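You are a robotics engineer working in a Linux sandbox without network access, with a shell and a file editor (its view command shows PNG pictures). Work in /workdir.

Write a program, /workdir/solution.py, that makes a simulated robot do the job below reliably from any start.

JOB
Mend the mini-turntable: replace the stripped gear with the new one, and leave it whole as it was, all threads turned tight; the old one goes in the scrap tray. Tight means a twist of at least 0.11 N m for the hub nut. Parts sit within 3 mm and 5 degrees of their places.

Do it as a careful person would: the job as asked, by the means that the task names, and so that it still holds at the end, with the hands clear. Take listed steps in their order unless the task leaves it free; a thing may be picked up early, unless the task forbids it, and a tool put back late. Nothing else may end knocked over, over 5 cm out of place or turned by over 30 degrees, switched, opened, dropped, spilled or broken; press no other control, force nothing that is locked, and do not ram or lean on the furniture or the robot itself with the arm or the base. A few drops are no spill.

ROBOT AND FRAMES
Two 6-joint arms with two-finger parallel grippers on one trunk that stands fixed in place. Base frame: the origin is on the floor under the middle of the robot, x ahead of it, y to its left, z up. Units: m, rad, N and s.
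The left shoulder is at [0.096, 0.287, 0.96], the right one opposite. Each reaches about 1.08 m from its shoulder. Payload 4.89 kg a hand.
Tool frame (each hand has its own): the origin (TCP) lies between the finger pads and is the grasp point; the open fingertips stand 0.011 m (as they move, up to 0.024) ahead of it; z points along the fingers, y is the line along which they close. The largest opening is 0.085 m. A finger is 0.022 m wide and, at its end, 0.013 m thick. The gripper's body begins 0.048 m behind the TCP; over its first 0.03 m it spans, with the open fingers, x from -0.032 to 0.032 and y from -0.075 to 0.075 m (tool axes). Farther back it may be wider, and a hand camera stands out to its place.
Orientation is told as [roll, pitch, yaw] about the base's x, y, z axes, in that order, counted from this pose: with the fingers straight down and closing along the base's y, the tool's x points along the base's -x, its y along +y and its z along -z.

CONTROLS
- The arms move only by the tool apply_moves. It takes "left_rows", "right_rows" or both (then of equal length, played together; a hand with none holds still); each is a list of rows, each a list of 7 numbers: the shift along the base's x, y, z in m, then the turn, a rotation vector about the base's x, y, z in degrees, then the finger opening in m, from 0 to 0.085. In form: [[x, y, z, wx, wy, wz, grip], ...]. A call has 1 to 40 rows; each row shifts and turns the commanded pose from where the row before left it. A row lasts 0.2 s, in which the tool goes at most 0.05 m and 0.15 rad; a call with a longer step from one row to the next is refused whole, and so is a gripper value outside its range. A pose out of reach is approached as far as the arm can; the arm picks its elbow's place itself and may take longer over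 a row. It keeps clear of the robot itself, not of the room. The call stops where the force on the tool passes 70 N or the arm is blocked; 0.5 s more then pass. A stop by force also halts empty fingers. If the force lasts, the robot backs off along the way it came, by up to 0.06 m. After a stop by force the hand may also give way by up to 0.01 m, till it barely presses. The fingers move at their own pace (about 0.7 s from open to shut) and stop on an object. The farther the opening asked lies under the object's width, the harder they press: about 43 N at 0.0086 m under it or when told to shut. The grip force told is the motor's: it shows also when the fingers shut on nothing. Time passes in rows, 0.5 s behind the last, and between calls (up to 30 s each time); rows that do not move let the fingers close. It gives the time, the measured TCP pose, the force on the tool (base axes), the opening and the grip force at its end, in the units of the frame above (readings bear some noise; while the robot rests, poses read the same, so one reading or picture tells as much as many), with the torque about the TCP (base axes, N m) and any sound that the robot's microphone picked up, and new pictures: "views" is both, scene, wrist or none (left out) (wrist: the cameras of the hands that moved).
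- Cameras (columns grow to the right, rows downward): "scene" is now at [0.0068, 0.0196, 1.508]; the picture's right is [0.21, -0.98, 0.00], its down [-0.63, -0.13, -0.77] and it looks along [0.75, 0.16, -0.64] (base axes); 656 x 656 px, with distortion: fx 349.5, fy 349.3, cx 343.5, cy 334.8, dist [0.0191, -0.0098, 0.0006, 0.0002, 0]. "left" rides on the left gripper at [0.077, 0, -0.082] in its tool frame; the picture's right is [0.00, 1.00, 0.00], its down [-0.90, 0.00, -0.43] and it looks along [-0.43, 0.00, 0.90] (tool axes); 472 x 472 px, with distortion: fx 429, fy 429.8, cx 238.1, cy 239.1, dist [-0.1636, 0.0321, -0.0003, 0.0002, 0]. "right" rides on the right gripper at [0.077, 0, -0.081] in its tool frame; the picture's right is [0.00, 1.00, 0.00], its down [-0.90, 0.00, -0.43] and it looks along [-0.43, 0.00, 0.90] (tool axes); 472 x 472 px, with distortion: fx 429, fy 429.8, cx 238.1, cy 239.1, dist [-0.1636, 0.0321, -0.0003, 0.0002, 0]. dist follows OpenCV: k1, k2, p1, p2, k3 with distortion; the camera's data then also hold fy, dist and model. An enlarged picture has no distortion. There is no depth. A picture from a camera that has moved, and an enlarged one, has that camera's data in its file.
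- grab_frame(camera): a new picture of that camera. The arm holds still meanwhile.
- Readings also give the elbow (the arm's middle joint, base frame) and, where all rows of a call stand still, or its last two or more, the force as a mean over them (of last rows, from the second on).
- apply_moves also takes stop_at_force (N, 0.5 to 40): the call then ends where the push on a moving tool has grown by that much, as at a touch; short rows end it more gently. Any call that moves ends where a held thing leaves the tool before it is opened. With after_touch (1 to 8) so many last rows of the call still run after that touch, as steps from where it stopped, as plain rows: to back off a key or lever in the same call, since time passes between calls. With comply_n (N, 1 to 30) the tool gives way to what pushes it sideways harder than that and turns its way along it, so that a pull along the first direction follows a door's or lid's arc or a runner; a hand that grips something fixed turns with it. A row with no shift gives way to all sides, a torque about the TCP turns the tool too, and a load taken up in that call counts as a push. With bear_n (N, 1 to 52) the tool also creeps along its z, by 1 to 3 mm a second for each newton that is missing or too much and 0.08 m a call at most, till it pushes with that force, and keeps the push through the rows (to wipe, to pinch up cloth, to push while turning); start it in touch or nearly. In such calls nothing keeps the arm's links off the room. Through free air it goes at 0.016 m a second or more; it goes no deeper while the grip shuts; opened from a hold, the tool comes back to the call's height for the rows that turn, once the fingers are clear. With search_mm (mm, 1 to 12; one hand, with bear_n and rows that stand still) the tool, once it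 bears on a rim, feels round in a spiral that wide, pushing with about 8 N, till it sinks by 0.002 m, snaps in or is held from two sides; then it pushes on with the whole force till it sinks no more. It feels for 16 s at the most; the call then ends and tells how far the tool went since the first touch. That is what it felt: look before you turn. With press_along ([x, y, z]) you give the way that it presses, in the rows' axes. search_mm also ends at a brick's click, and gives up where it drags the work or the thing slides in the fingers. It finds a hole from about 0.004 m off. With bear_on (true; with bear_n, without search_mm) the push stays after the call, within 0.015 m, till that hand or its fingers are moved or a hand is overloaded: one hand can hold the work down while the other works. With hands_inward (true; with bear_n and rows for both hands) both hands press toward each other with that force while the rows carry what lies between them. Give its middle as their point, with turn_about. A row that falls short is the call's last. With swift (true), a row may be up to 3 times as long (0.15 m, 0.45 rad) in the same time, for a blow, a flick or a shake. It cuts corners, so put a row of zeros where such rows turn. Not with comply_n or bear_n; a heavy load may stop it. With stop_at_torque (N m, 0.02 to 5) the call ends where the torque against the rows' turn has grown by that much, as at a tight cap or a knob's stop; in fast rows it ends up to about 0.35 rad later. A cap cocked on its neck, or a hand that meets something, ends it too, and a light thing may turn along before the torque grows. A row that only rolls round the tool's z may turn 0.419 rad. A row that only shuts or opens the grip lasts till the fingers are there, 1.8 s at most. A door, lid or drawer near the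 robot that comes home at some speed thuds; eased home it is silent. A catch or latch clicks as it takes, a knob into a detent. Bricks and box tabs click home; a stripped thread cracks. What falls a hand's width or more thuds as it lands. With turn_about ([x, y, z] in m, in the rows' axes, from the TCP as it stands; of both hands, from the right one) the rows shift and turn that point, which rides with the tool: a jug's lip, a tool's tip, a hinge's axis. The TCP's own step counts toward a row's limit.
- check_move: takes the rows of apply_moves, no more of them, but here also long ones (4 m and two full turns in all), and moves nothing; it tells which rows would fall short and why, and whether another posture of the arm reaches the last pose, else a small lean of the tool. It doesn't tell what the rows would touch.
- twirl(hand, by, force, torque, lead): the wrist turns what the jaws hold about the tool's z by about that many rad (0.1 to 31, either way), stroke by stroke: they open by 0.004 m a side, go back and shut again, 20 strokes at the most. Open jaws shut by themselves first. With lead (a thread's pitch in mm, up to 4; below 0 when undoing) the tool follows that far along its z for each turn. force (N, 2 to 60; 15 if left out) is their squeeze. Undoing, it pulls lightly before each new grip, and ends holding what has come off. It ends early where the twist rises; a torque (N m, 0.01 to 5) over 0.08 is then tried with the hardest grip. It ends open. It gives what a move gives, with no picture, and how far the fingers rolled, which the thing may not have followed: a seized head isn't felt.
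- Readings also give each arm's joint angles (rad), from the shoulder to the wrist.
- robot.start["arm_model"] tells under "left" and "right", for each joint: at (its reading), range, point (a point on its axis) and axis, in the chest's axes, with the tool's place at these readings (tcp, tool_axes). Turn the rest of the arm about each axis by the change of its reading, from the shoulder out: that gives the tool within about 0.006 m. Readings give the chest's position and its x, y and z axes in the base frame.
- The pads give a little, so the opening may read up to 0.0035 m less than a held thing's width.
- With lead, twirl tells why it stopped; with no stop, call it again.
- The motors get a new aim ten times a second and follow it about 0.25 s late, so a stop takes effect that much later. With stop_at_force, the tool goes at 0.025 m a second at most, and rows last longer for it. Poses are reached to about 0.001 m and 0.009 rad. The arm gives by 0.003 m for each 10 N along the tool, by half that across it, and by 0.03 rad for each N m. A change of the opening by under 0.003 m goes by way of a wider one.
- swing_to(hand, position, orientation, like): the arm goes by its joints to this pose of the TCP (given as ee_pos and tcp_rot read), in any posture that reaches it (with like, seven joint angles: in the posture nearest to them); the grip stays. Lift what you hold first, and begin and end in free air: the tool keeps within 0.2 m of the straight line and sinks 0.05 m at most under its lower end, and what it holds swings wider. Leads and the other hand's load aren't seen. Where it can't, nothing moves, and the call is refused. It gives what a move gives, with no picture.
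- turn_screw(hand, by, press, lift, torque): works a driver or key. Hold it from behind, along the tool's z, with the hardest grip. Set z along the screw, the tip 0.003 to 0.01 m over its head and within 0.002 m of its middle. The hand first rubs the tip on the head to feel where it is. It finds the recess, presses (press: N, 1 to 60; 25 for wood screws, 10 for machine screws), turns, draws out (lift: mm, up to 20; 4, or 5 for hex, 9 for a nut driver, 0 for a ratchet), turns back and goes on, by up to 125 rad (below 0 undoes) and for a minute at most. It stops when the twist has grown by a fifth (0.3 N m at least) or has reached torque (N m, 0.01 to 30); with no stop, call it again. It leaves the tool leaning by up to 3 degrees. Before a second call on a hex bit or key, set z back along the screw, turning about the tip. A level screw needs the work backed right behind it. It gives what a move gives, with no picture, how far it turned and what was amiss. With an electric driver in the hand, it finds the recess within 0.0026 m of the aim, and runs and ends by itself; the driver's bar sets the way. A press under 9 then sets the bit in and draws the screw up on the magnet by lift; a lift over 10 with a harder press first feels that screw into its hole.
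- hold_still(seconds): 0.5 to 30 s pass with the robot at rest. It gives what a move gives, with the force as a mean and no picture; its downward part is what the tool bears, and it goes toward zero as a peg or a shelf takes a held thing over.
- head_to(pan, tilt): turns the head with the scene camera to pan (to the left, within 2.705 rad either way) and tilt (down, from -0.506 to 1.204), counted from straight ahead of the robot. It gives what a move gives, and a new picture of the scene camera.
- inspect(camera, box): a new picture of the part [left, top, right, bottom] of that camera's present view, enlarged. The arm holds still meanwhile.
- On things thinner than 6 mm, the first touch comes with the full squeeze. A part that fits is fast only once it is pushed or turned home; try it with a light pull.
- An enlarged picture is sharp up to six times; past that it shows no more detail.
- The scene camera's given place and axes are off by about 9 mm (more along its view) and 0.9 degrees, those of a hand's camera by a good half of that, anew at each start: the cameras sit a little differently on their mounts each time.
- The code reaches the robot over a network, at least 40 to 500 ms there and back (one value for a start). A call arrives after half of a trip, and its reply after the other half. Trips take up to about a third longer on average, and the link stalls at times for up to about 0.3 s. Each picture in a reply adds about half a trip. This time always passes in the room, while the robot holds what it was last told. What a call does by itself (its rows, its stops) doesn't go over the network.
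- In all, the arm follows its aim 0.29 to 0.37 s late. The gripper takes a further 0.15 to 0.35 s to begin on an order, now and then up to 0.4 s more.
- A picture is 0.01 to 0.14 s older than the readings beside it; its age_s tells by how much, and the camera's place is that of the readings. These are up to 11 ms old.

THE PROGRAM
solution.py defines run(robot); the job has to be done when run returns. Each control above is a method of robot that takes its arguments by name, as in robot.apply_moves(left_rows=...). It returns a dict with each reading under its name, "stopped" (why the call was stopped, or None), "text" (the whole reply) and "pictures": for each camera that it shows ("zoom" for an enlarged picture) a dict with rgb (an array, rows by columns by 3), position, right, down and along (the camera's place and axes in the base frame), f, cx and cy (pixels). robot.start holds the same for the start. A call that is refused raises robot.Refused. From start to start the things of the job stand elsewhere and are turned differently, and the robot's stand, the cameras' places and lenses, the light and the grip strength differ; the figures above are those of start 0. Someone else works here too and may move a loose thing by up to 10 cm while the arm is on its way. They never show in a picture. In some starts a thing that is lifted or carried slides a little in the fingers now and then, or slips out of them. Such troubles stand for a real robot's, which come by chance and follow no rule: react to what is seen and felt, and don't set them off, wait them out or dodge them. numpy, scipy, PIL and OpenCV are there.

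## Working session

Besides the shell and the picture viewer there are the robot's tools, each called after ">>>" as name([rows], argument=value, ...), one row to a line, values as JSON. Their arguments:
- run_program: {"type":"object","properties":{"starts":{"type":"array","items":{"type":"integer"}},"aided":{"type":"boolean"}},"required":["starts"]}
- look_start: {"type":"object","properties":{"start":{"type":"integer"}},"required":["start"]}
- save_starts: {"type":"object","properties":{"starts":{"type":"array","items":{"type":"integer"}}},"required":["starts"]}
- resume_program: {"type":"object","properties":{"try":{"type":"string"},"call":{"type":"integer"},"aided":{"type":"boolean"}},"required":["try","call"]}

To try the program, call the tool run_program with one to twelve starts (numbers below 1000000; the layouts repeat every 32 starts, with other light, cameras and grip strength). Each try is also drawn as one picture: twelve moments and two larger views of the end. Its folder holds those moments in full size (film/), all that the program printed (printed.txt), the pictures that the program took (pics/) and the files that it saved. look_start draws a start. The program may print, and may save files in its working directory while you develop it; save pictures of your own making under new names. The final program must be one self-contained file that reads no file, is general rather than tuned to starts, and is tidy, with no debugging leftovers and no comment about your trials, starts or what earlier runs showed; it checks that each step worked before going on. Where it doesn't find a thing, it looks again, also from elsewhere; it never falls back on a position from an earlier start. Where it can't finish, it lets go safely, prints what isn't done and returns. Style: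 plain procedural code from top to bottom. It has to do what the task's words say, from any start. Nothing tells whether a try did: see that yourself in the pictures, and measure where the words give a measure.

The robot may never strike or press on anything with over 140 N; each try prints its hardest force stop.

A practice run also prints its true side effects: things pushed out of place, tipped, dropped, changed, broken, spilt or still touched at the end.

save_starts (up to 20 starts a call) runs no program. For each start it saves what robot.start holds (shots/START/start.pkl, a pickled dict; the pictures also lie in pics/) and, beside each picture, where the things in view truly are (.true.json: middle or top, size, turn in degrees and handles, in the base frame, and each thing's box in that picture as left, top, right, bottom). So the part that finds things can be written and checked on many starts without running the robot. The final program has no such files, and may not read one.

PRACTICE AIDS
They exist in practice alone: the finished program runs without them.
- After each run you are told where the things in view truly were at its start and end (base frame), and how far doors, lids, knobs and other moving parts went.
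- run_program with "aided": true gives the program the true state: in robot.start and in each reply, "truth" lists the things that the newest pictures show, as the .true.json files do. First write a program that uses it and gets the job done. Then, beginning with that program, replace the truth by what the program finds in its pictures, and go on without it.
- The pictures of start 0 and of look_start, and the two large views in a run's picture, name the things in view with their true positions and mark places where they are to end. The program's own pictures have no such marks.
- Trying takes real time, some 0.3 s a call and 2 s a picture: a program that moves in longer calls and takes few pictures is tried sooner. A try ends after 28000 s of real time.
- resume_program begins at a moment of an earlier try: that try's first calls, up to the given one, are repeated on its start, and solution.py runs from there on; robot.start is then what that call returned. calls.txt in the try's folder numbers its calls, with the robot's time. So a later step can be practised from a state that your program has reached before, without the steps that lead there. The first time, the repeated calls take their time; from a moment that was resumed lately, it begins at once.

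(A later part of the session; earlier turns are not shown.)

```bash
cd /workdir && ls && cat build.sh && cat lg.sh && cat src/1_see.py
```

```text
__pycache__
_tail.py
build.sh
geo.py
lastcams.py
lg.sh
lib.py
m1.py
m2.py
m3.py
m4.py
m5.py
mkresume.py
mont.py
par0.json
pics
r_probe.py
r_tail.py
runs
shots
solution.py
src
src_bak1
start0
stat_ins.py
t2.py
t_cal.py
t_col.py
t_common.py
t_fall.py
t_hand.py
t_held.py
t_off.py
t_plan.py
t_scene.py
t_v.py
v
x_drop.py
x_ins.py
x_topple.py
#!/bin/bash
cd /workdir
if [ "$1" = final ]; then cat src/1_see.py src/2_arm.py src/3_job.py > solution.py
else cat src/1_see.py src/2_arm.py src/3_job.py src/9_dev.py $1 > solution.py; fi
python3 -m py_compile solution.py && wc -l solution.py
#!/bin/bash
sed -e 's/stopped in row \([0-9]*\) ([a-z]* hand): the held thing left the tool; the commanded pose is now the measured one/SLIP row \1/' -e 's/apply_moves/mv/' -e 's/tilt 0.0 //g' -e 's/ y[a]*$//' -e 's/  */ /g' "$@" | cut -c1-170
"""Replace the stripped gear of the mini-turntable.

The turntable is a stack on one spindle: gear, bridge, slip ring, platter and
hub nut. The program takes the stack apart onto the repair board, lays the old
gear in the scrap tray and builds the stack up again with the new gear.

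Things are found by laying the edges of their known shapes over the pictures.
A pose is a 4 x 4 matrix in the base frame; a thing's origin is the middle of
its foot.
"""
import cv2
import numpy as np
from scipy.spatial.transform import Rotation

# ---------------------------------------------------------------------------
# Poses
# ---------------------------------------------------------------------------


def steps_to_poses(steps):
    """Poses from rows of a shift and a rotation vector."""
    steps = np.array(steps, float, ndmin=2)
    poses = np.tile(np.eye(4), (len(steps), 1, 1))
    poses[:, :3, :3] = Rotation.from_rotvec(steps[:, 3:]).as_matrix()
    poses[:, :3, 3] = steps[:, :3]
    return poses


def offset(x=0.0, y=0.0, z=0.0, roll=0.0, pitch=0.0, yaw=0.0):
    """One pose from a shift and a rotation vector."""
    return steps_to_poses([x, y, z, roll, pitch, yaw])[0]


def step_between(start, end):
    """Shift and rotation vector from one pose to another, in base axes."""
    turn = Rotation.from_matrix(end[:3, :3] @ start[:3, :3].T)
    return np.r_[end[:3, 3] - start[:3, 3], turn.as_rotvec()]


def transform(poses, points):
    return points @ np.swapaxes(poses[..., :3, :3], -1, -2) + poses[..., None, :3, 3]


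def yaw_of(pose):
    return np.arctan2(pose[1, 0] - pose[0, 1], pose[0, 0] + pose[1, 1])


def tilt_of(pose):
    return np.arccos(np.clip(pose[2, 2], -1, 1))


def wrapped(angle, period=2 * np.pi):
    return (angle + period / 2) % period - period / 2


def apart(one, other):
    """Level distance between two poses."""
    return np.linalg.norm(one[:2, 3] - other[:2, 3])


# ---------------------------------------------------------------------------
# Shapes, given in mm
# ---------------------------------------------------------------------------

FAR, ANY, NEAR = -1, 0, 1  # the side of a thing on which an edge shows
TOPPLED = 0.9  # the tilt past which a thing no longer counts as standing


def circle(radius, x=0, y=0, corners=None):
    corners = corners or max(16, int(8 * np.sqrt(radius)))
    angles = (np.arange(corners) + 0.5) * 2 * np.pi / corners
    reach = radius / np.cos(np.pi / corners)
    return np.c_[x + reach * np.cos(angles), y + reach * np.sin(angles)]


def rectangle(half_x, half_y, x=0, y=0):
    return np.array([[1, 1], [-1, 1], [-1, -1], [1, -1]]) * [half_x, half_y] + [x, y]


def edge(outline, height, side=ANY, spacing=6, closed=True):
    """Rows of a point, the tangent there and the side, along an outline."""
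    rows = []
    for start, end in list(zip(outline, np.roll(outline, -1, axis=0)))[:None if closed else -1]:
        length = np.linalg.norm(end - start)
        count = max(1, int(length / spacing))
        for share in (np.arange(count) + 0.5) / count:
            point = start + share * (end - start)
            rows.append([*point / 1000, height / 1000, *(end - start) / length, 0, side])
    return np.array(rows)


def solid(outline, foot, top):
    """The corners of a convex prism: those of its foot, then those of its top."""
    return np.array([[*point, height] for height in (foot, top) for point in outline]) / 1000


def patch(outline, height):
    """Points at which a thing's colour is read."""
    return np.array([[*point, height] for point in outline]) / 1000


def gear_shape(colour):
    hexagon = circle(10, corners=6)
    tooth = np.array([22 - 1.3j, 25.5, 22 + 1.3j])
    teeth = [tooth * np.exp(1j * np.radians(angle)) for angle in range(0, 360, 15)]
    return dict(
        edges=np.vstack([edge(circle(4.2), 32), edge(hexagon, 32, spacing=2),
                         edge(hexagon, 8, NEAR, spacing=3), edge(circle(21), 8)]
                        + [edge(np.c_[t.real, t.imag], 7.3, closed=False) for t in teeth]),
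        solids=[solid(circle(25.5), 0, 7), solid(hexagon, 8, 32)],
        patch=patch(circle(16, corners=8), 8), colour=colour, period=np.pi / 3)


BRIDGE_OUTLINE = np.array([[58, 13.5], [34, 27], [-34, 27], [-58, 13.5],
                           [-58, -13.5], [-34, -27], [34, -27], [58, -13.5]])

# colour: ranges of hue (degrees), saturation and value.
# period: the turn after which the shape looks the same, 0 if it is round.
SHAPES = {
    "old gear": gear_shape([(25, 75), (0.1, 0.6), (0.15, 1)]),
    "new gear": gear_shape([(9, 36), (0.6, 1), (0.15, 1)]),
    "bridge": dict(
        edges=np.vstack([edge(BRIDGE_OUTLINE, 6, FAR, 4), edge(BRIDGE_OUTLINE, 0, NEAR, 4),
                         edge(circle(12.6), 6, NEAR)]),
        solids=[solid(BRIDGE_OUTLINE, 0, 6)],
        patch=patch(np.vstack([rectangle(22, 18), rectangle(38, 12)]), 6),
        colour=[(-180, 180), (0, 0.5), (0, 0.45)], period=np.pi),
    "ring": dict(
        edges=np.vstack([edge(circle(27), 8, FAR), edge(circle(27), 0, NEAR), edge(circle(12.4), 8)]),
        solids=[solid(circle(27), 0, 8)],
        patch=patch(circle(20, corners=8), 8), colour=[(95, 170), (0.3, 1), (0.05, 1)], period=0),
    "platter": dict(
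        edges=np.vstack([edge(circle(74.7), 5.2, FAR), edge(circle(75), 5, NEAR),
                         edge(circle(20), 5.8, NEAR), edge(circle(4.2), 21.6)]),
        solids=[solid(circle(75), 0, 5), solid(circle(20), 5, 21.5)],
        patch=patch(circle(55, corners=8), 5), colour=[(-180, 180), (0, 0.25), (0.3, 1)], period=0),
    "nut": dict(
        edges=np.vstack([edge(circle(11.8, corners=40), 13.5, FAR), edge(circle(11.8, corners=12), 2, NEAR),
                         edge(circle(3.3, corners=20), 14)]),
        solids=[solid(circle(12), 3.5, 14), solid(circle(6), 0, 3.5)],
        patch=patch(circle(7.5, corners=8), 14), colour=[(25, 65), (0.25, 1), (0.05, 1)], period=0),
    "tray": dict(
        edges=np.vstack([edge(rectangle(49, 44.5), 21.5, FAR), edge(rectangle(49, 44.5), 1, NEAR)]),
        solids=[solid(rectangle(50, 45), 0, 4)] + [solid(wall, 4, 22) for side in (-1, 1) for wall in (
            rectangle(2, 45, x=48 * side), rectangle(50, 2, y=43 * side))],
        patch=patch(circle(35, corners=8), 10), colour=[(-15, 10), (0.5, 1), (0.12, 1)], period=np.pi),
    "base": dict(
        edges=np.vstack([edge(circle(71.9), 5.8, NEAR), edge(circle(67), 18.8, FAR)]),
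        solids=[solid(circle(67), 6, 19), solid(circle(4), 25, 84), solid(circle(5, x=48), 19, 47),
                solid(circle(5, x=-48), 19, 47), solid(circle(12, y=36), 19, 33)],
        patch=patch(circle(58, corners=8), 19), colour=[(-180, 180), (0, 0.25), (0.3, 1)], period=0),
    "frame": dict(
        edges=np.vstack([edge(rectangle(84.3, 84.3), 7.8, FAR), edge(rectangle(83.9, 83.9), 5.8, NEAR)]),
        solids=[solid(rectangle(84, 84), 0, 8)],
        patch=patch(np.vstack([rectangle(80, 80), rectangle(80, 60)]), 8),
        colour=[(5, 60), (0.15, 0.9), (0.05, 1)], period=np.pi / 2),
}

# The frame's x runs along the board, its y toward the board's back edge.
BOARD_OUTLINE = rectangle(340, 150, y=-20)

# The foot of each part of the stack over the board, in m, from the top down.
SEATS = {"nut": 0.072, "platter": 0.0498, "ring": 0.042, "bridge": 0.036, "old gear": 0.025, "new gear": 0.025}


def seated_edges(name):
    return SHAPES[name]["edges"] + [0, 0, SEATS[name], 0, 0, 0, 0]


# The whole turntable from afar, its round top from near, and the board under it.
SHAPES["turntable"] = dict(
    SHAPES["platter"], edges=np.vstack([edge(circle(75), 53), edge(rectangle(84, 84), 4, spacing=12)]),
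    solids=[solid(circle(75), 50, 55)], patch=patch(circle(55, corners=8), 55), period=np.pi / 2)
SHAPES["top"] = dict(
    SHAPES["nut"], edges=np.vstack([seated_edges("platter")[:-51], seated_edges("nut")]),
    solids=[solid(circle(12), 72, 86)], patch=patch(circle(7.5, corners=8), 86))
SHAPES["board"] = dict(
    SHAPES["turntable"], edges=np.vstack([SHAPES["turntable"]["edges"], edge(BOARD_OUTLINE, 0, spacing=15)]),
    period=2 * np.pi)


def finger_solids(opening):
    """The fingers and their links in the hand's frame: x is the heading, z points up the arm."""
    half = 500 * opening
    tips = [solid(rectangle(11, 6.5, y=side * (half + 6.5)), half * half / 160 - 24, 25) for side in (-1, 1)]
    return tips + [solid(rectangle(15, 18, y=side * (half + 19)), 16, 48) for side in (-1, 1)]


HAND_BODY = [solid(rectangle(34, 75), 48, 80), solid(circle(45, corners=8), 80, 150),
             solid(rectangle(22, 25, x=-77), 65, 110)]


# ---------------------------------------------------------------------------
# Pictures
# ---------------------------------------------------------------------------


def camera_pose(picture):
    pose = offset(*picture["position"])
    axes = np.column_stack([picture[key] for key in ("right", "down", "along")])
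    pose[:3, :3] = Rotation.from_matrix(axes).as_matrix()
    return pose


def make_view(picture, frame):
    """A picture made ready for matching; frame is the pose of its camera."""
    smooth = cv2.GaussianBlur(np.float32(picture["rgb"]), (0, 0), 0.7)
    hsv = cv2.cvtColor(smooth / 255, cv2.COLOR_RGB2HSV)
    hsv[..., 0] = wrapped(hsv[..., 0], 360)
    return dict(
        frame=frame, smooth=smooth, hsv=hsv,
        focal=np.array([picture["f"], picture.get("fy", picture["f"])]),
        centre=np.array([picture["cx"], picture["cy"]]), dist=picture.get("dist", np.zeros(5)),
        clear=np.pad(np.ones(np.array(smooth.shape[:2]) - 6, np.float32), 3))


def project(view, points):
    """Pixels of points in the base frame."""
    local = (points - view["frame"][:3, 3]) @ view["frame"][:3, :3]
    depth = np.maximum(local[..., 2], 0.005)
    x, y = local[..., 0] / depth, local[..., 1] / depth
    k1, k2, p1, p2, k3 = view["dist"]
    square = np.minimum(x * x + y * y, 2.5)
    gain = 1 + square * (k1 + square * (k2 + square * k3))
    return view["centre"] + view["focal"] * np.stack([
        x * gain + 2 * p1 * x * y + p2 * (square + 2 * x * x),
        y * gain + 2 * p2 * x * y + p1 * (square + 2 * y * y)], axis=-1)


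def sample(image, pixels):
    """The image's values at a table of pixels; zero outside it."""
    if pixels.size == 0:
        return np.zeros(pixels.shape[:2] + image.shape[2:])
    return cv2.remap(image, np.float32(np.clip(pixels, -9, 9999)), None, cv2.INTER_LINEAR)


def covered(view, solids):
    """The view with the parts of it that these solids hide struck out."""
    clear = view["clear"].copy()
    for corners in solids:
        hull = cv2.convexHull(np.int32(np.round(np.clip(project(view, corners), -9999, 9999))))
        cv2.fillConvexPoly(clear, hull, 0)
        cv2.polylines(clear, [hull], True, 0, 3)
    return dict(view, clear=clear)


def trace(view, edges, poses):
    """Pixels and directions of the edges at each pose, and whether they show."""
    points = transform(poses, edges[:, :3])
    turns = np.swapaxes(poses[:, :3, :3], 1, 2)
    pixels = project(view, points)
    along = project(view, points + 0.0005 * edges[:, 3:6] @ turns) - pixels
    along /= np.linalg.norm(along, axis=-1, keepdims=True) + 1e-9
    to_camera = view["frame"][:3, 3] - points
    outward = np.cross(edges[:, 3:6], [0, 0, 1]) @ turns
    facing = (outward * to_camera).sum(axis=-1)
    return pixels, along, (facing * edges[:, 6] >= 0) & (sample(view["clear"], pixels) > 0.9)


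def open_edges(view, shape, pose):
    """The edges of a shape that its own higher solids do not hide."""
    edges = shape["edges"]
    pixels = project(view, transform(pose, edges[:, :3]))[None]
    keep = np.ones(len(edges), bool)
    for corners in shape["solids"]:
        hidden = sample(covered(view, [transform(pose, corners)])["clear"], pixels)[0] < 0.9
        lower = edges[:, 2] < corners[:, 2].max() - 0.002
        own_foot = (edges[:, 6] == NEAR) & (edges[:, 2] >= corners[:, 2].min() - 0.0001)
        keep &= ~(hidden & lower & ~own_foot)
    return edges[keep]


def edge_field(view, blur):
    """How strongly, and in which direction, an edge runs near each pixel."""
    image = np.log(view["smooth"] + 25)
    across, down = cv2.Sobel(image, -1, 1, 0) / 8, cv2.Sobel(image, -1, 0, 1) / 8
    tensor = np.dstack([(down * down - across * across).sum(axis=2), (-2 * across * down).sum(axis=2),
                        (down * down + across * across).sum(axis=2)])
    tensor = cv2.GaussianBlur(tensor, (0, 0), blur)
    return tensor[..., :2] / (tensor[..., 2:] + 0.002 / blur)


def likeness(view, field, edges, poses):
    """From 0 to 1: how well the edges lie on those of the picture at each pose."""
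    pixels, along, shows = trace(view, edges, poses)
    found = sample(field, pixels)
    agree = (found[..., 0] * (along[..., 0] ** 2 - along[..., 1] ** 2)
             + found[..., 1] * 2 * along[..., 0] * along[..., 1])
    return (agree * shows).sum(axis=1) / np.maximum(shows.sum(axis=1), 0.3 * len(edges))


def colour_mask(view, shape):
    """1 where the view has the shape's colour, else 0."""
    low, high = np.array(shape["colour"], float).T
    return np.float32(cv2.inRange(view["hsv"], low, high) > 0) * view["clear"]


def colour_at(view, shape, pose):
    """Narrow ranges round the colour that a thing has in this light."""
    pixels = project(view, transform(pose[None], shape["patch"]))
    hue, saturation, _ = np.median(sample(view["hsv"], pixels)[0], axis=0)
    return [(hue - 4 - 6 * saturation, hue + 4 + 6 * saturation), (0.68 * saturation, 1.35 * saturation), (0.05, 1)]


def colour_share(view, shape, poses):
    """The share of the shape's patch that has the shape's colour at each pose."""
    mask, shares = colour_mask(view, shape), []
    for first in range(0, len(poses), 20000):
        pixels = project(view, transform(poses[first:first + 20000], shape["patch"]))
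        shares.append(sample(mask, pixels).sum(axis=1) / np.maximum(sample(view["clear"], pixels).sum(axis=1), 3))
    return np.concatenate(shares)


def ranked(view, edges, poses, blur):
    """The poses in the order of their likeness, the best first."""
    field = edge_field(view, blur)
    scores = [likeness(view, field, edges, poses[first:first + 2000]) for first in range(0, len(poses), 2000)]
    return poses[np.argsort(-np.concatenate(scores))]


def grid(pose, **axes):
    """Poses round a pose; each named axis is given as (span to either side, step)."""
    ranges = []
    for name in ("x", "y", "z", "roll", "pitch", "yaw"):
        span, step = axes.get(name, (0, 1))
        ranges.append(step * np.arange(-round(span / step), round(span / step) + 1))
    return pose @ steps_to_poses(np.stack(np.meshgrid(*ranges), axis=-1).reshape(-1, 6))


def nearest_edges(view, edges, pose, width):
    """For the edges that show: their points, the picture's edge beside each, and its normal."""
    pixels, along, shows = (values[0] for values in trace(view, edges, pose[None]))
    normals = along[:, ::-1] * [1, -1]
    shifts = np.arange(-width - 1, width + 1.01, 0.5)
    lines = pixels[:, None] + shifts[:, None] * normals[:, None]
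    profile = np.mean([sample(view["smooth"], lines + k * along[:, None]) for k in (-1, 0, 1)], axis=0)
    slope = np.linalg.norm(profile[:, 2:] - profile[:, :-2], axis=2)
    before, middle, after, shifts = slope[:, :-2], slope[:, 1:-1], slope[:, 2:], shifts[2:-2]
    weight = middle * (middle >= before) * (middle >= after) * np.exp(-(shifts / width) ** 2)
    weight *= sample(view["clear"], lines[:, 2:-2]) > 0.9
    best = np.arange(len(edges)), weight.argmax(axis=1)
    bend = np.minimum(before[best] - 2 * middle[best] + after[best], -1e-6)
    shift = shifts[best[1]] + 0.25 * (before[best] - after[best]) / bend
    good = shows & (weight[best] > 3)
    return edges[good, :3], (pixels + shift[:, None] * normals)[good], normals[good]


def fit(views, shape, pose, slack, widths, mount_slack=(0,) * 6, seeds=None):
    """Fit a shape's pose, and with mount_slack the camera's mount, to the views.

    A slack is the likely error along x, y, z and round them; 0 keeps that value.
    Edges are sought within each width in turn (pixels), at first round the seeds,
    which are poses as each view alone shows them.
    Gives the pose, the mount's correction and the median miss in pixels.
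    """
    slack = np.r_[slack, mount_slack].astype(float)
    free = np.flatnonzero(slack)
    change = np.zeros(12)
    seeds = seeds or [pose] * len(views)
    edges = [open_edges(view, shape, seed) for view, seed in zip(views, seeds)]

    def applied(values):
        move, mount = steps_to_poses(values.reshape(2, 6))
        return pose @ move, [dict(view, frame=view["frame"] @ mount) for view in views]

    def misses(values):
        moved, turned = applied(values)
        return np.concatenate([((project(view, transform(moved, points)) - pixels) * normals).sum(axis=1)
                               for view, (points, pixels, normals) in zip(turned, matches)])

    for width in widths:
        matches = [nearest_edges(*triple, width) for triple in zip(applied(change)[1], edges, seeds)]
        if sum(len(points) for points, _, _ in matches) < 8:
            return pose, np.eye(4), np.inf
        for _ in range(5):
            miss = misses(change)
            slopes = np.column_stack([(misses(change + 1e-6 * np.eye(12)[k]) - miss) / 1e-6 for k in free])
            weighted = slopes.T / (1 + (miss / max(0.4, 1.5 * np.median(abs(miss)))) ** 2)
            change[free] -= np.linalg.solve(weighted @ slopes + np.diag(slack[free] ** -2),
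                                            weighted @ miss + change[free] / slack[free] ** 2)
        seeds = [applied(change)[0]] * len(views)
    return seeds[0], offset(*change[6:]), np.median(abs(misses(change)))


def pixel_size(view, pose):
    return np.linalg.norm(pose[:3, 3] - view["frame"][:3, 3]) / view["focal"][0]


def radius_of(shape):
    return np.linalg.norm(shape["edges"][:, :2], axis=1).max()


def quality(view, shape, pose):
    """The likeness at this pose, or 0 where the colour is not the shape's."""
    edges = open_edges(view, shape, pose)
    if len(edges) < 12 or colour_share(view, shape, pose[None])[0] < 0.5:
        return 0.0
    return likeness(view, edge_field(view, 0.8), edges, pose[None])[0]


def match_near(view, shape, guess, span=0.004, turn=0.15, rise=0.0):
    """The pose near a guess at which the shape fits best, and its quality.

    It may shift by span and turn by turn in its own plane, and leave that plane by rise.
    """
    edges = open_edges(view, shape, guess)
    if len(edges) < 12:
        return guess, 0.0
    pixel = pixel_size(view, guess)
    swell = rise * radius_of(shape) / (pixel * pixel * view["focal"][0])
    step = (2 + swell / 2) * pixel
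    turn = min(turn, shape["period"] / 2)
    poses = grid(guess, x=(span, step), y=(span, step), yaw=(turn, np.radians(2.5)))
    pose = fit([view], shape, ranked(view, edges, poses, 1.2 + swell / 2)[0],
               [0.005, 0.005, rise, 0, 0, turn], (round(3 + 1.5 * swell), round(2 + swell / 2), 2))[0]
    return pose, quality(view, shape, pose)


def match_wide(view, shape, centre, span, rise=0.0, allowed=None):
    """The best level pose of the shape in a wide square, and its quality."""
    pixel = pixel_size(view, centre)
    step = max(radius_of(shape) / 16, 0.002, 2.5 * pixel)
    places = grid(centre, x=(span, step), y=(span, step))
    places = places[colour_share(view, shape, places) > 0.2]
    if allowed and len(places):
        places = places[allowed(places)]
    turns = grid(np.eye(4), yaw=(shape["period"] / 2, np.radians(10)))
    poses = (places[:, None] @ turns).reshape(-1, 4, 4)
    if len(poses):
        poses = poses[colour_share(view, shape, poses) >= 0.5]
    if len(poses):
        poses = ranked(view, shape["edges"][::2], poses, 0.6 * step / pixel)
    best = centre, 0.0
    for _ in range(4):
        if len(poses):
            best = max(best, match_near(view, shape, poses[0], step, np.pi / 6, rise), key=lambda pair: pair[1])
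            poses = poses[np.linalg.norm(poses[:, :2, 3] - poses[0, :2, 3], axis=1) > 0.02]
    return best


def outline_fit(views, masks, shape, poses):
    """Up to 1: how well the shape's outline at each pose parts its colour from the rest of the views."""
    rims = [rim[::max(1, len(rim) // 12)] for corners in shape["solids"] for rim in np.split(corners, 2)]
    core = np.vstack([0.8 * rim + 0.2 * (rims[k // 2 * 2] + rims[k // 2 * 2 + 1]).mean(axis=0) / 2
                      for k, rim in enumerate(rims)])
    directions = circle(1)
    inside, outside, seen = 0, 0, 0
    for view, mask in zip(views, masks):
        pixels = project(view, transform(poses, np.vstack(rims)))
        outline = pixels[np.arange(len(poses))[:, None], (pixels @ directions.T).argmax(axis=1)]
        pixels = project(view, transform(poses, core))
        inside += sample(mask, pixels).mean(axis=1)
        outside += sample(mask, outline + 3 * directions).mean(axis=1)
        seen += sample(view["clear"], pixels).mean(axis=1)
    return (inside - outside) / np.maximum(seen, 0.6 * len(views))


def match_fallen(views, shape, places, toppled):
    """The pose that best fits all views, with the shape's middle near one of the places, and its quality.

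    Poses are shaken by ever smaller steps, and the better ones are kept. A part that stands
    is judged by its edges and its outline, a toppled one by its outline alone.
    """
    random = np.random.default_rng(0)
    radius, pixel = radius_of(shape), pixel_size(views[0], places[len(places) // 2])
    middle = offset(z=np.vstack(shape["solids"])[:, 2].mean())
    masks = [colour_mask(view, shape) for view in views]
    probes = transform(places, patch(circle(600 * radius, corners=4), 0))
    shares = np.sort([np.concatenate([sample(mask, project(view, batch)).mean(axis=1)
                                      for batch in np.array_split(probes, 50)])
                      for view, mask in zip(views, masks)], axis=0)[-2:].min(axis=0)
    if shares.max() < 0.45:
        return places[0], 0.0
    seeds = places[random.choice(np.flatnonzero(shares >= 0.45), 4000)]
    turns = Rotation.random(4000, 0).as_rotvec() * [toppled, toppled, 1]
    seeds = seeds @ steps_to_poses(np.c_[np.zeros((4000, 3)), turns])
    spread = np.array([radius / 12] * 3 + [0.3] * 3)
    edges = shape["edges"][::max(1, len(shape["edges"]) // 60)]
    for count, blur in zip((600, 300, 150, 80, 40, 20, 10, 6), np.geomspace(max(3, radius / 10 / pixel), 1.5, 8)):
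        steps = random.normal(size=(len(seeds), max(5, 5000 // len(seeds)), 6)) * spread
        steps[:, 0] = 0
        tried = np.repeat(seeds, steps.shape[1], axis=0) @ steps_to_poses(steps.reshape(-1, 6))
        poses = tried @ np.linalg.inv(middle)
        scores = outline_fit(views, [cv2.GaussianBlur(mask, (0, 0), blur) for mask in masks], shape, poses)
        if not toppled:
            scores += 2 * np.mean([likeness(view, edge_field(view, blur), edges, poses) for view in views], axis=0)
        scores = (scores * ((poses[:, 2, 2] < np.cos(TOPPLED)) == toppled)).reshape(len(seeds), -1)
        seeds = tried.reshape(len(seeds), -1, 4, 4)[np.arange(len(seeds)), scores.argmax(axis=1)]
        seeds = seeds[np.argsort(-scores.max(axis=1))[:count]]
        spread = 0.6 * blur * pixel * np.array([1, 1, 1.5, 2 / radius, 2 / radius, 1.5 / radius])
    poses = seeds @ np.linalg.inv(middle)
    if toppled:
        return poses[0], outline_fit(views, masks, shape, poses[:1])[0]
    slack = [0.005, 0.005, 0.005, 0.2, 0.2, 0.2 * bool(shape["period"])]
    poses = [fit(views, shape, pose, slack, (4, 3, 2))[0] for pose in poses]
    scores = [np.median([quality(view, shape, pose) for view in views]) for pose in poses]
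    return poses[np.argmax(scores)], max(scores)
```

```bash
cd /workdir && cat src/2_arm.py
```

```text
# ---------------------------------------------------------------------------
# Moving the arms
# ---------------------------------------------------------------------------
# The job is a dict. Of it, "hand" is the hand at work, "aim" the pose that it
# was last sent to, "held" the name of the part in it, "hold" that part's pose
# in the hand's frame, and "things" the poses of the things as last seen.

HANDS = ("left", "right")
WIDE_OPEN = 0.085
TRAVEL_HEIGHT = 0.14  # of the empty hand's TCP over the board
JOINT_MARGIN = 0.17
EASY_REACH = 0.68  # from the arm's root: there the hand can lean to any side


def command(job, control, **arguments):
    """Run one of the robot's controls and keep its readings."""
    reply = getattr(job["robot"], control)(**arguments)
    job["readings"].update(reply)
    return reply


def reading(job, name):
    return job["readings"][f"{job['hand']}_{name}"]


def hand_pose(job):
    """The hand's pose; with no turn, the fingers point down and the camera looks along x."""
    pose = offset(*reading(job, "ee_pos"))
    pose[:3, :3] = Rotation.from_euler("xyz", reading(job, "tcp_rot")).as_matrix()
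    return pose


def raised(pose, height):
    return offset(z=height) @ pose


def arm_root(job, hand):
    return job["chest"] @ offset(*job["arms"][hand]["point"][0])


def bearing(job, hand, pose):
    """The direction from the arm's root to a pose."""
    x, y = pose[:2, 3] - arm_root(job, hand)[:2, 3]
    return np.arctan2(y, x)


def joints_for(job, hand, goal):
    """The joint angles that put the hand at a pose, or None if it is out of reach."""
    arm = job["arms"][hand]
    points, axes, at = (np.array(arm[key]) for key in ("point", "axis", "at"))
    low, high = np.array(arm["range"]).T
    home = offset(*arm["tcp"])
    home[:3, :3] = np.array(arm["tool_axes"]).T * [-1, 1, -1]
    swing = wrapped(bearing(job, hand, goal) - bearing(job, hand, job["chest"] @ home))
    goal = np.linalg.inv(job["chest"]) @ goal
    angles = at.copy()
    angles[0] += swing * axes[0, 2]
    angles[-1] += wrapped(yaw_of(goal) - yaw_of(home) - swing) * axes[-1, 2]
    for _ in range(20):
        chain, lines = np.eye(4), []
        for point, axis, turn in zip(points, axes, angles - at):
            lines.append([chain[:3, :3] @ point + chain[:3, 3], chain[:3, :3] @ axis])
            link = np.eye(4)
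            link[:3, :3] = cv2.Rodrigues(axis * turn)[0]
            link[:3, 3] = point - link[:3, :3] @ point
            chain = chain @ link
        reached, lines = chain @ home, np.array(lines)
        miss = step_between(reached, goal)
        if np.linalg.norm(miss) < 0.0005:
            angles[-1] = wrapped(angles[-1])
            return angles if low[-1] + JOINT_MARGIN < angles[-1] < high[-1] - JOINT_MARGIN else None
        slopes = np.c_[np.cross(lines[:, 1], reached[:3, 3] - lines[:, 0]), lines[:, 1]]
        step = slopes @ np.linalg.solve(slopes.T @ slopes + 1e-4 * np.eye(6), miss)
        angles += step / max(1, 2.5 * abs(step).max())
        margin = np.minimum(JOINT_MARGIN, (high - low) / 2)
        angles[:-1] = np.clip(angles, low + margin, high - margin)[:-1]
    return None


def can_reach(job, hand, *poses):
    return all(joints_for(job, hand, pose) is not None for pose in poses)


def holding(job, name):
    return abs(reading(job, "grip_width") - GRIPS[name]["width"]) < 0.004


def way_to(job, goal, length):
    """The poses along a straight line to a pose, turning the way that the wrist can."""
    hand, start = job["hand"], job["aim"]
    turn = wrapped(yaw_of(goal) - yaw_of(start))
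    angles = joints_for(job, hand, goal)
    if angles is not None:
        uprights = np.array(job["arms"][hand]["axis"])[[0, -1], 2]
        by_joints = (angles - reading(job, "joint angles"))[[0, -1]] @ uprights
        turn = by_joints + wrapped(turn - by_joints)
    first, last = (step_between(np.eye(4), offset(yaw=-yaw_of(pose)) @ pose)[3:] for pose in (start, goal))
    shift = goal[:3, 3] - start[:3, 3]
    count = int(max(np.linalg.norm(shift) / length, np.hypot(turn, np.linalg.norm(last - first)) / 0.13)) + 1
    return [offset(*start[:3, 3] + share * shift, yaw=yaw_of(start) + share * turn)
            @ offset(0, 0, 0, *first + share * (last - first)) for share in np.arange(1, count + 1) / count]


def follow(job, way, **options):
    """Move the hand through these poses. Gives why the move was stopped, or None."""
    poses = [job["aim"], *way, way[-1]]
    steps = [step_between(one, other) for one, other in zip(poses, poses[1:])]
    rows = [np.r_[step[:3], np.degrees(step[3:]), job["grip"]].round(6).tolist() for step in steps]
    for first in range(0, len(rows), 40):
        stopped = command(job, "apply_moves", **{job["hand"] + "_rows": rows[first:first + 40]}, **options)["stopped"]
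        job["aim"] = hand_pose(job)
        if job["held"] and ("left the tool" in str(stopped) or not holding(job, job["held"])):
            job["lost at"], job["held"] = hand_pose(job) @ job["hold"], None
            raise RuntimeError("it slipped out of the fingers")
        if stopped:
            return stopped
    # A miss is part drift and part jitter of the joints, so half of it is believed.
    job["aim"] = offset(*0.5 * step_between(way[-1], hand_pose(job))[:3]) @ way[-1]
    return None


def set_grip(job, opening):
    job["grip"] = opening
    follow(job, [job["aim"]])


def go_to(job, goal, within=0.002):
    """Move through free air, and correct a miss of more than within."""
    for _ in range(3):
        stopped = follow(job, way_to(job, goal, 0.04))
        if stopped:
            raise RuntimeError(stopped)
        miss = abs(step_between(goal, hand_pose(job)))
        if miss[3:].max() > 0.012:
            job["aim"] = hand_pose(job)
        elif miss[:3].max() < within:
            return
    if miss[:3].max() > 0.003 or miss[3:].max() > 0.03:
        raise RuntimeError("the hand did not get to its place")


def feel_to(job, goal, force, length=0.005):
    """Go straight to a pose, but stop at a touch. Gives how far short of it the hand was stopped."""
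    if follow(job, way_to(job, goal, length), stop_at_force=force):
        return np.linalg.norm(step_between(goal, hand_pose(job))[:3])
    return 0.0


def legs_to(job, goal):
    """The poses on the way to a goal. The hand cannot turn at arm's length, so it turns first or is drawn in."""
    hand, start = job["hand"], job["aim"]
    if can_reach(job, hand, *way_to(job, goal, 0.04)):
        return [goal]
    turned = offset(*(start - goal)[:3, 3]) @ goal
    if can_reach(job, hand, *way_to(job, turned, 0.04)):
        return [turned, goal]
    drawn_in = []
    for pose in (start, goal):
        outward = pose[:2, 3] - arm_root(job, hand)[:2, 3]
        drawn_in.append(offset(*outward * min(0, EASY_REACH / np.linalg.norm(outward) - 1)) @ pose)
    return drawn_in + [goal]


def travel_to(job, goal):
    """Move the empty hand high over the board."""
    for leg in legs_to(job, goal):
        go_to(job, leg)


def above(tool, height):
    """A pose over another in the plane of the pads, from which the fingers pass by a part's sides."""
    up = np.array([0, 0, 1]) - tool[2, 1] * tool[:3, 1]
    return offset(*height * up / np.linalg.norm(up)) @ tool


def hover_over(job, tool):
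    """Where the hand waits and looks before it comes down to a pose."""
    back = max(0.04, (job["level"] + TRAVEL_HEIGHT - tool[2, 3] - 0.03) / tool[2, 2])
    return above(tool, 0.03) @ offset(z=back)


def back_away(job):
    """Take the open hand off a part and up to where it can travel."""
    tool = job["aim"]
    if tool[2, 3] < job["level"] + TRAVEL_HEIGHT - 0.005:
        go_to(job, above(tool, 0.03), 0.003)
        go_to(job, hover_over(job, tool))


def park(job):
    """Take the hand at work away to the front of its own arm's root."""
    travel_to(job, arm_root(job, job["hand"]) @ offset(x=0.38, z=0.17))


def take_up(job, hand):
    """Make this the hand at work."""
    job["hand"], job["grip"] = hand, WIDE_OPEN
    job["aim"] = hand_pose(job)


def use_hand(job, hand):
    if hand != job["hand"]:
        park(job)
        take_up(job, hand)
```

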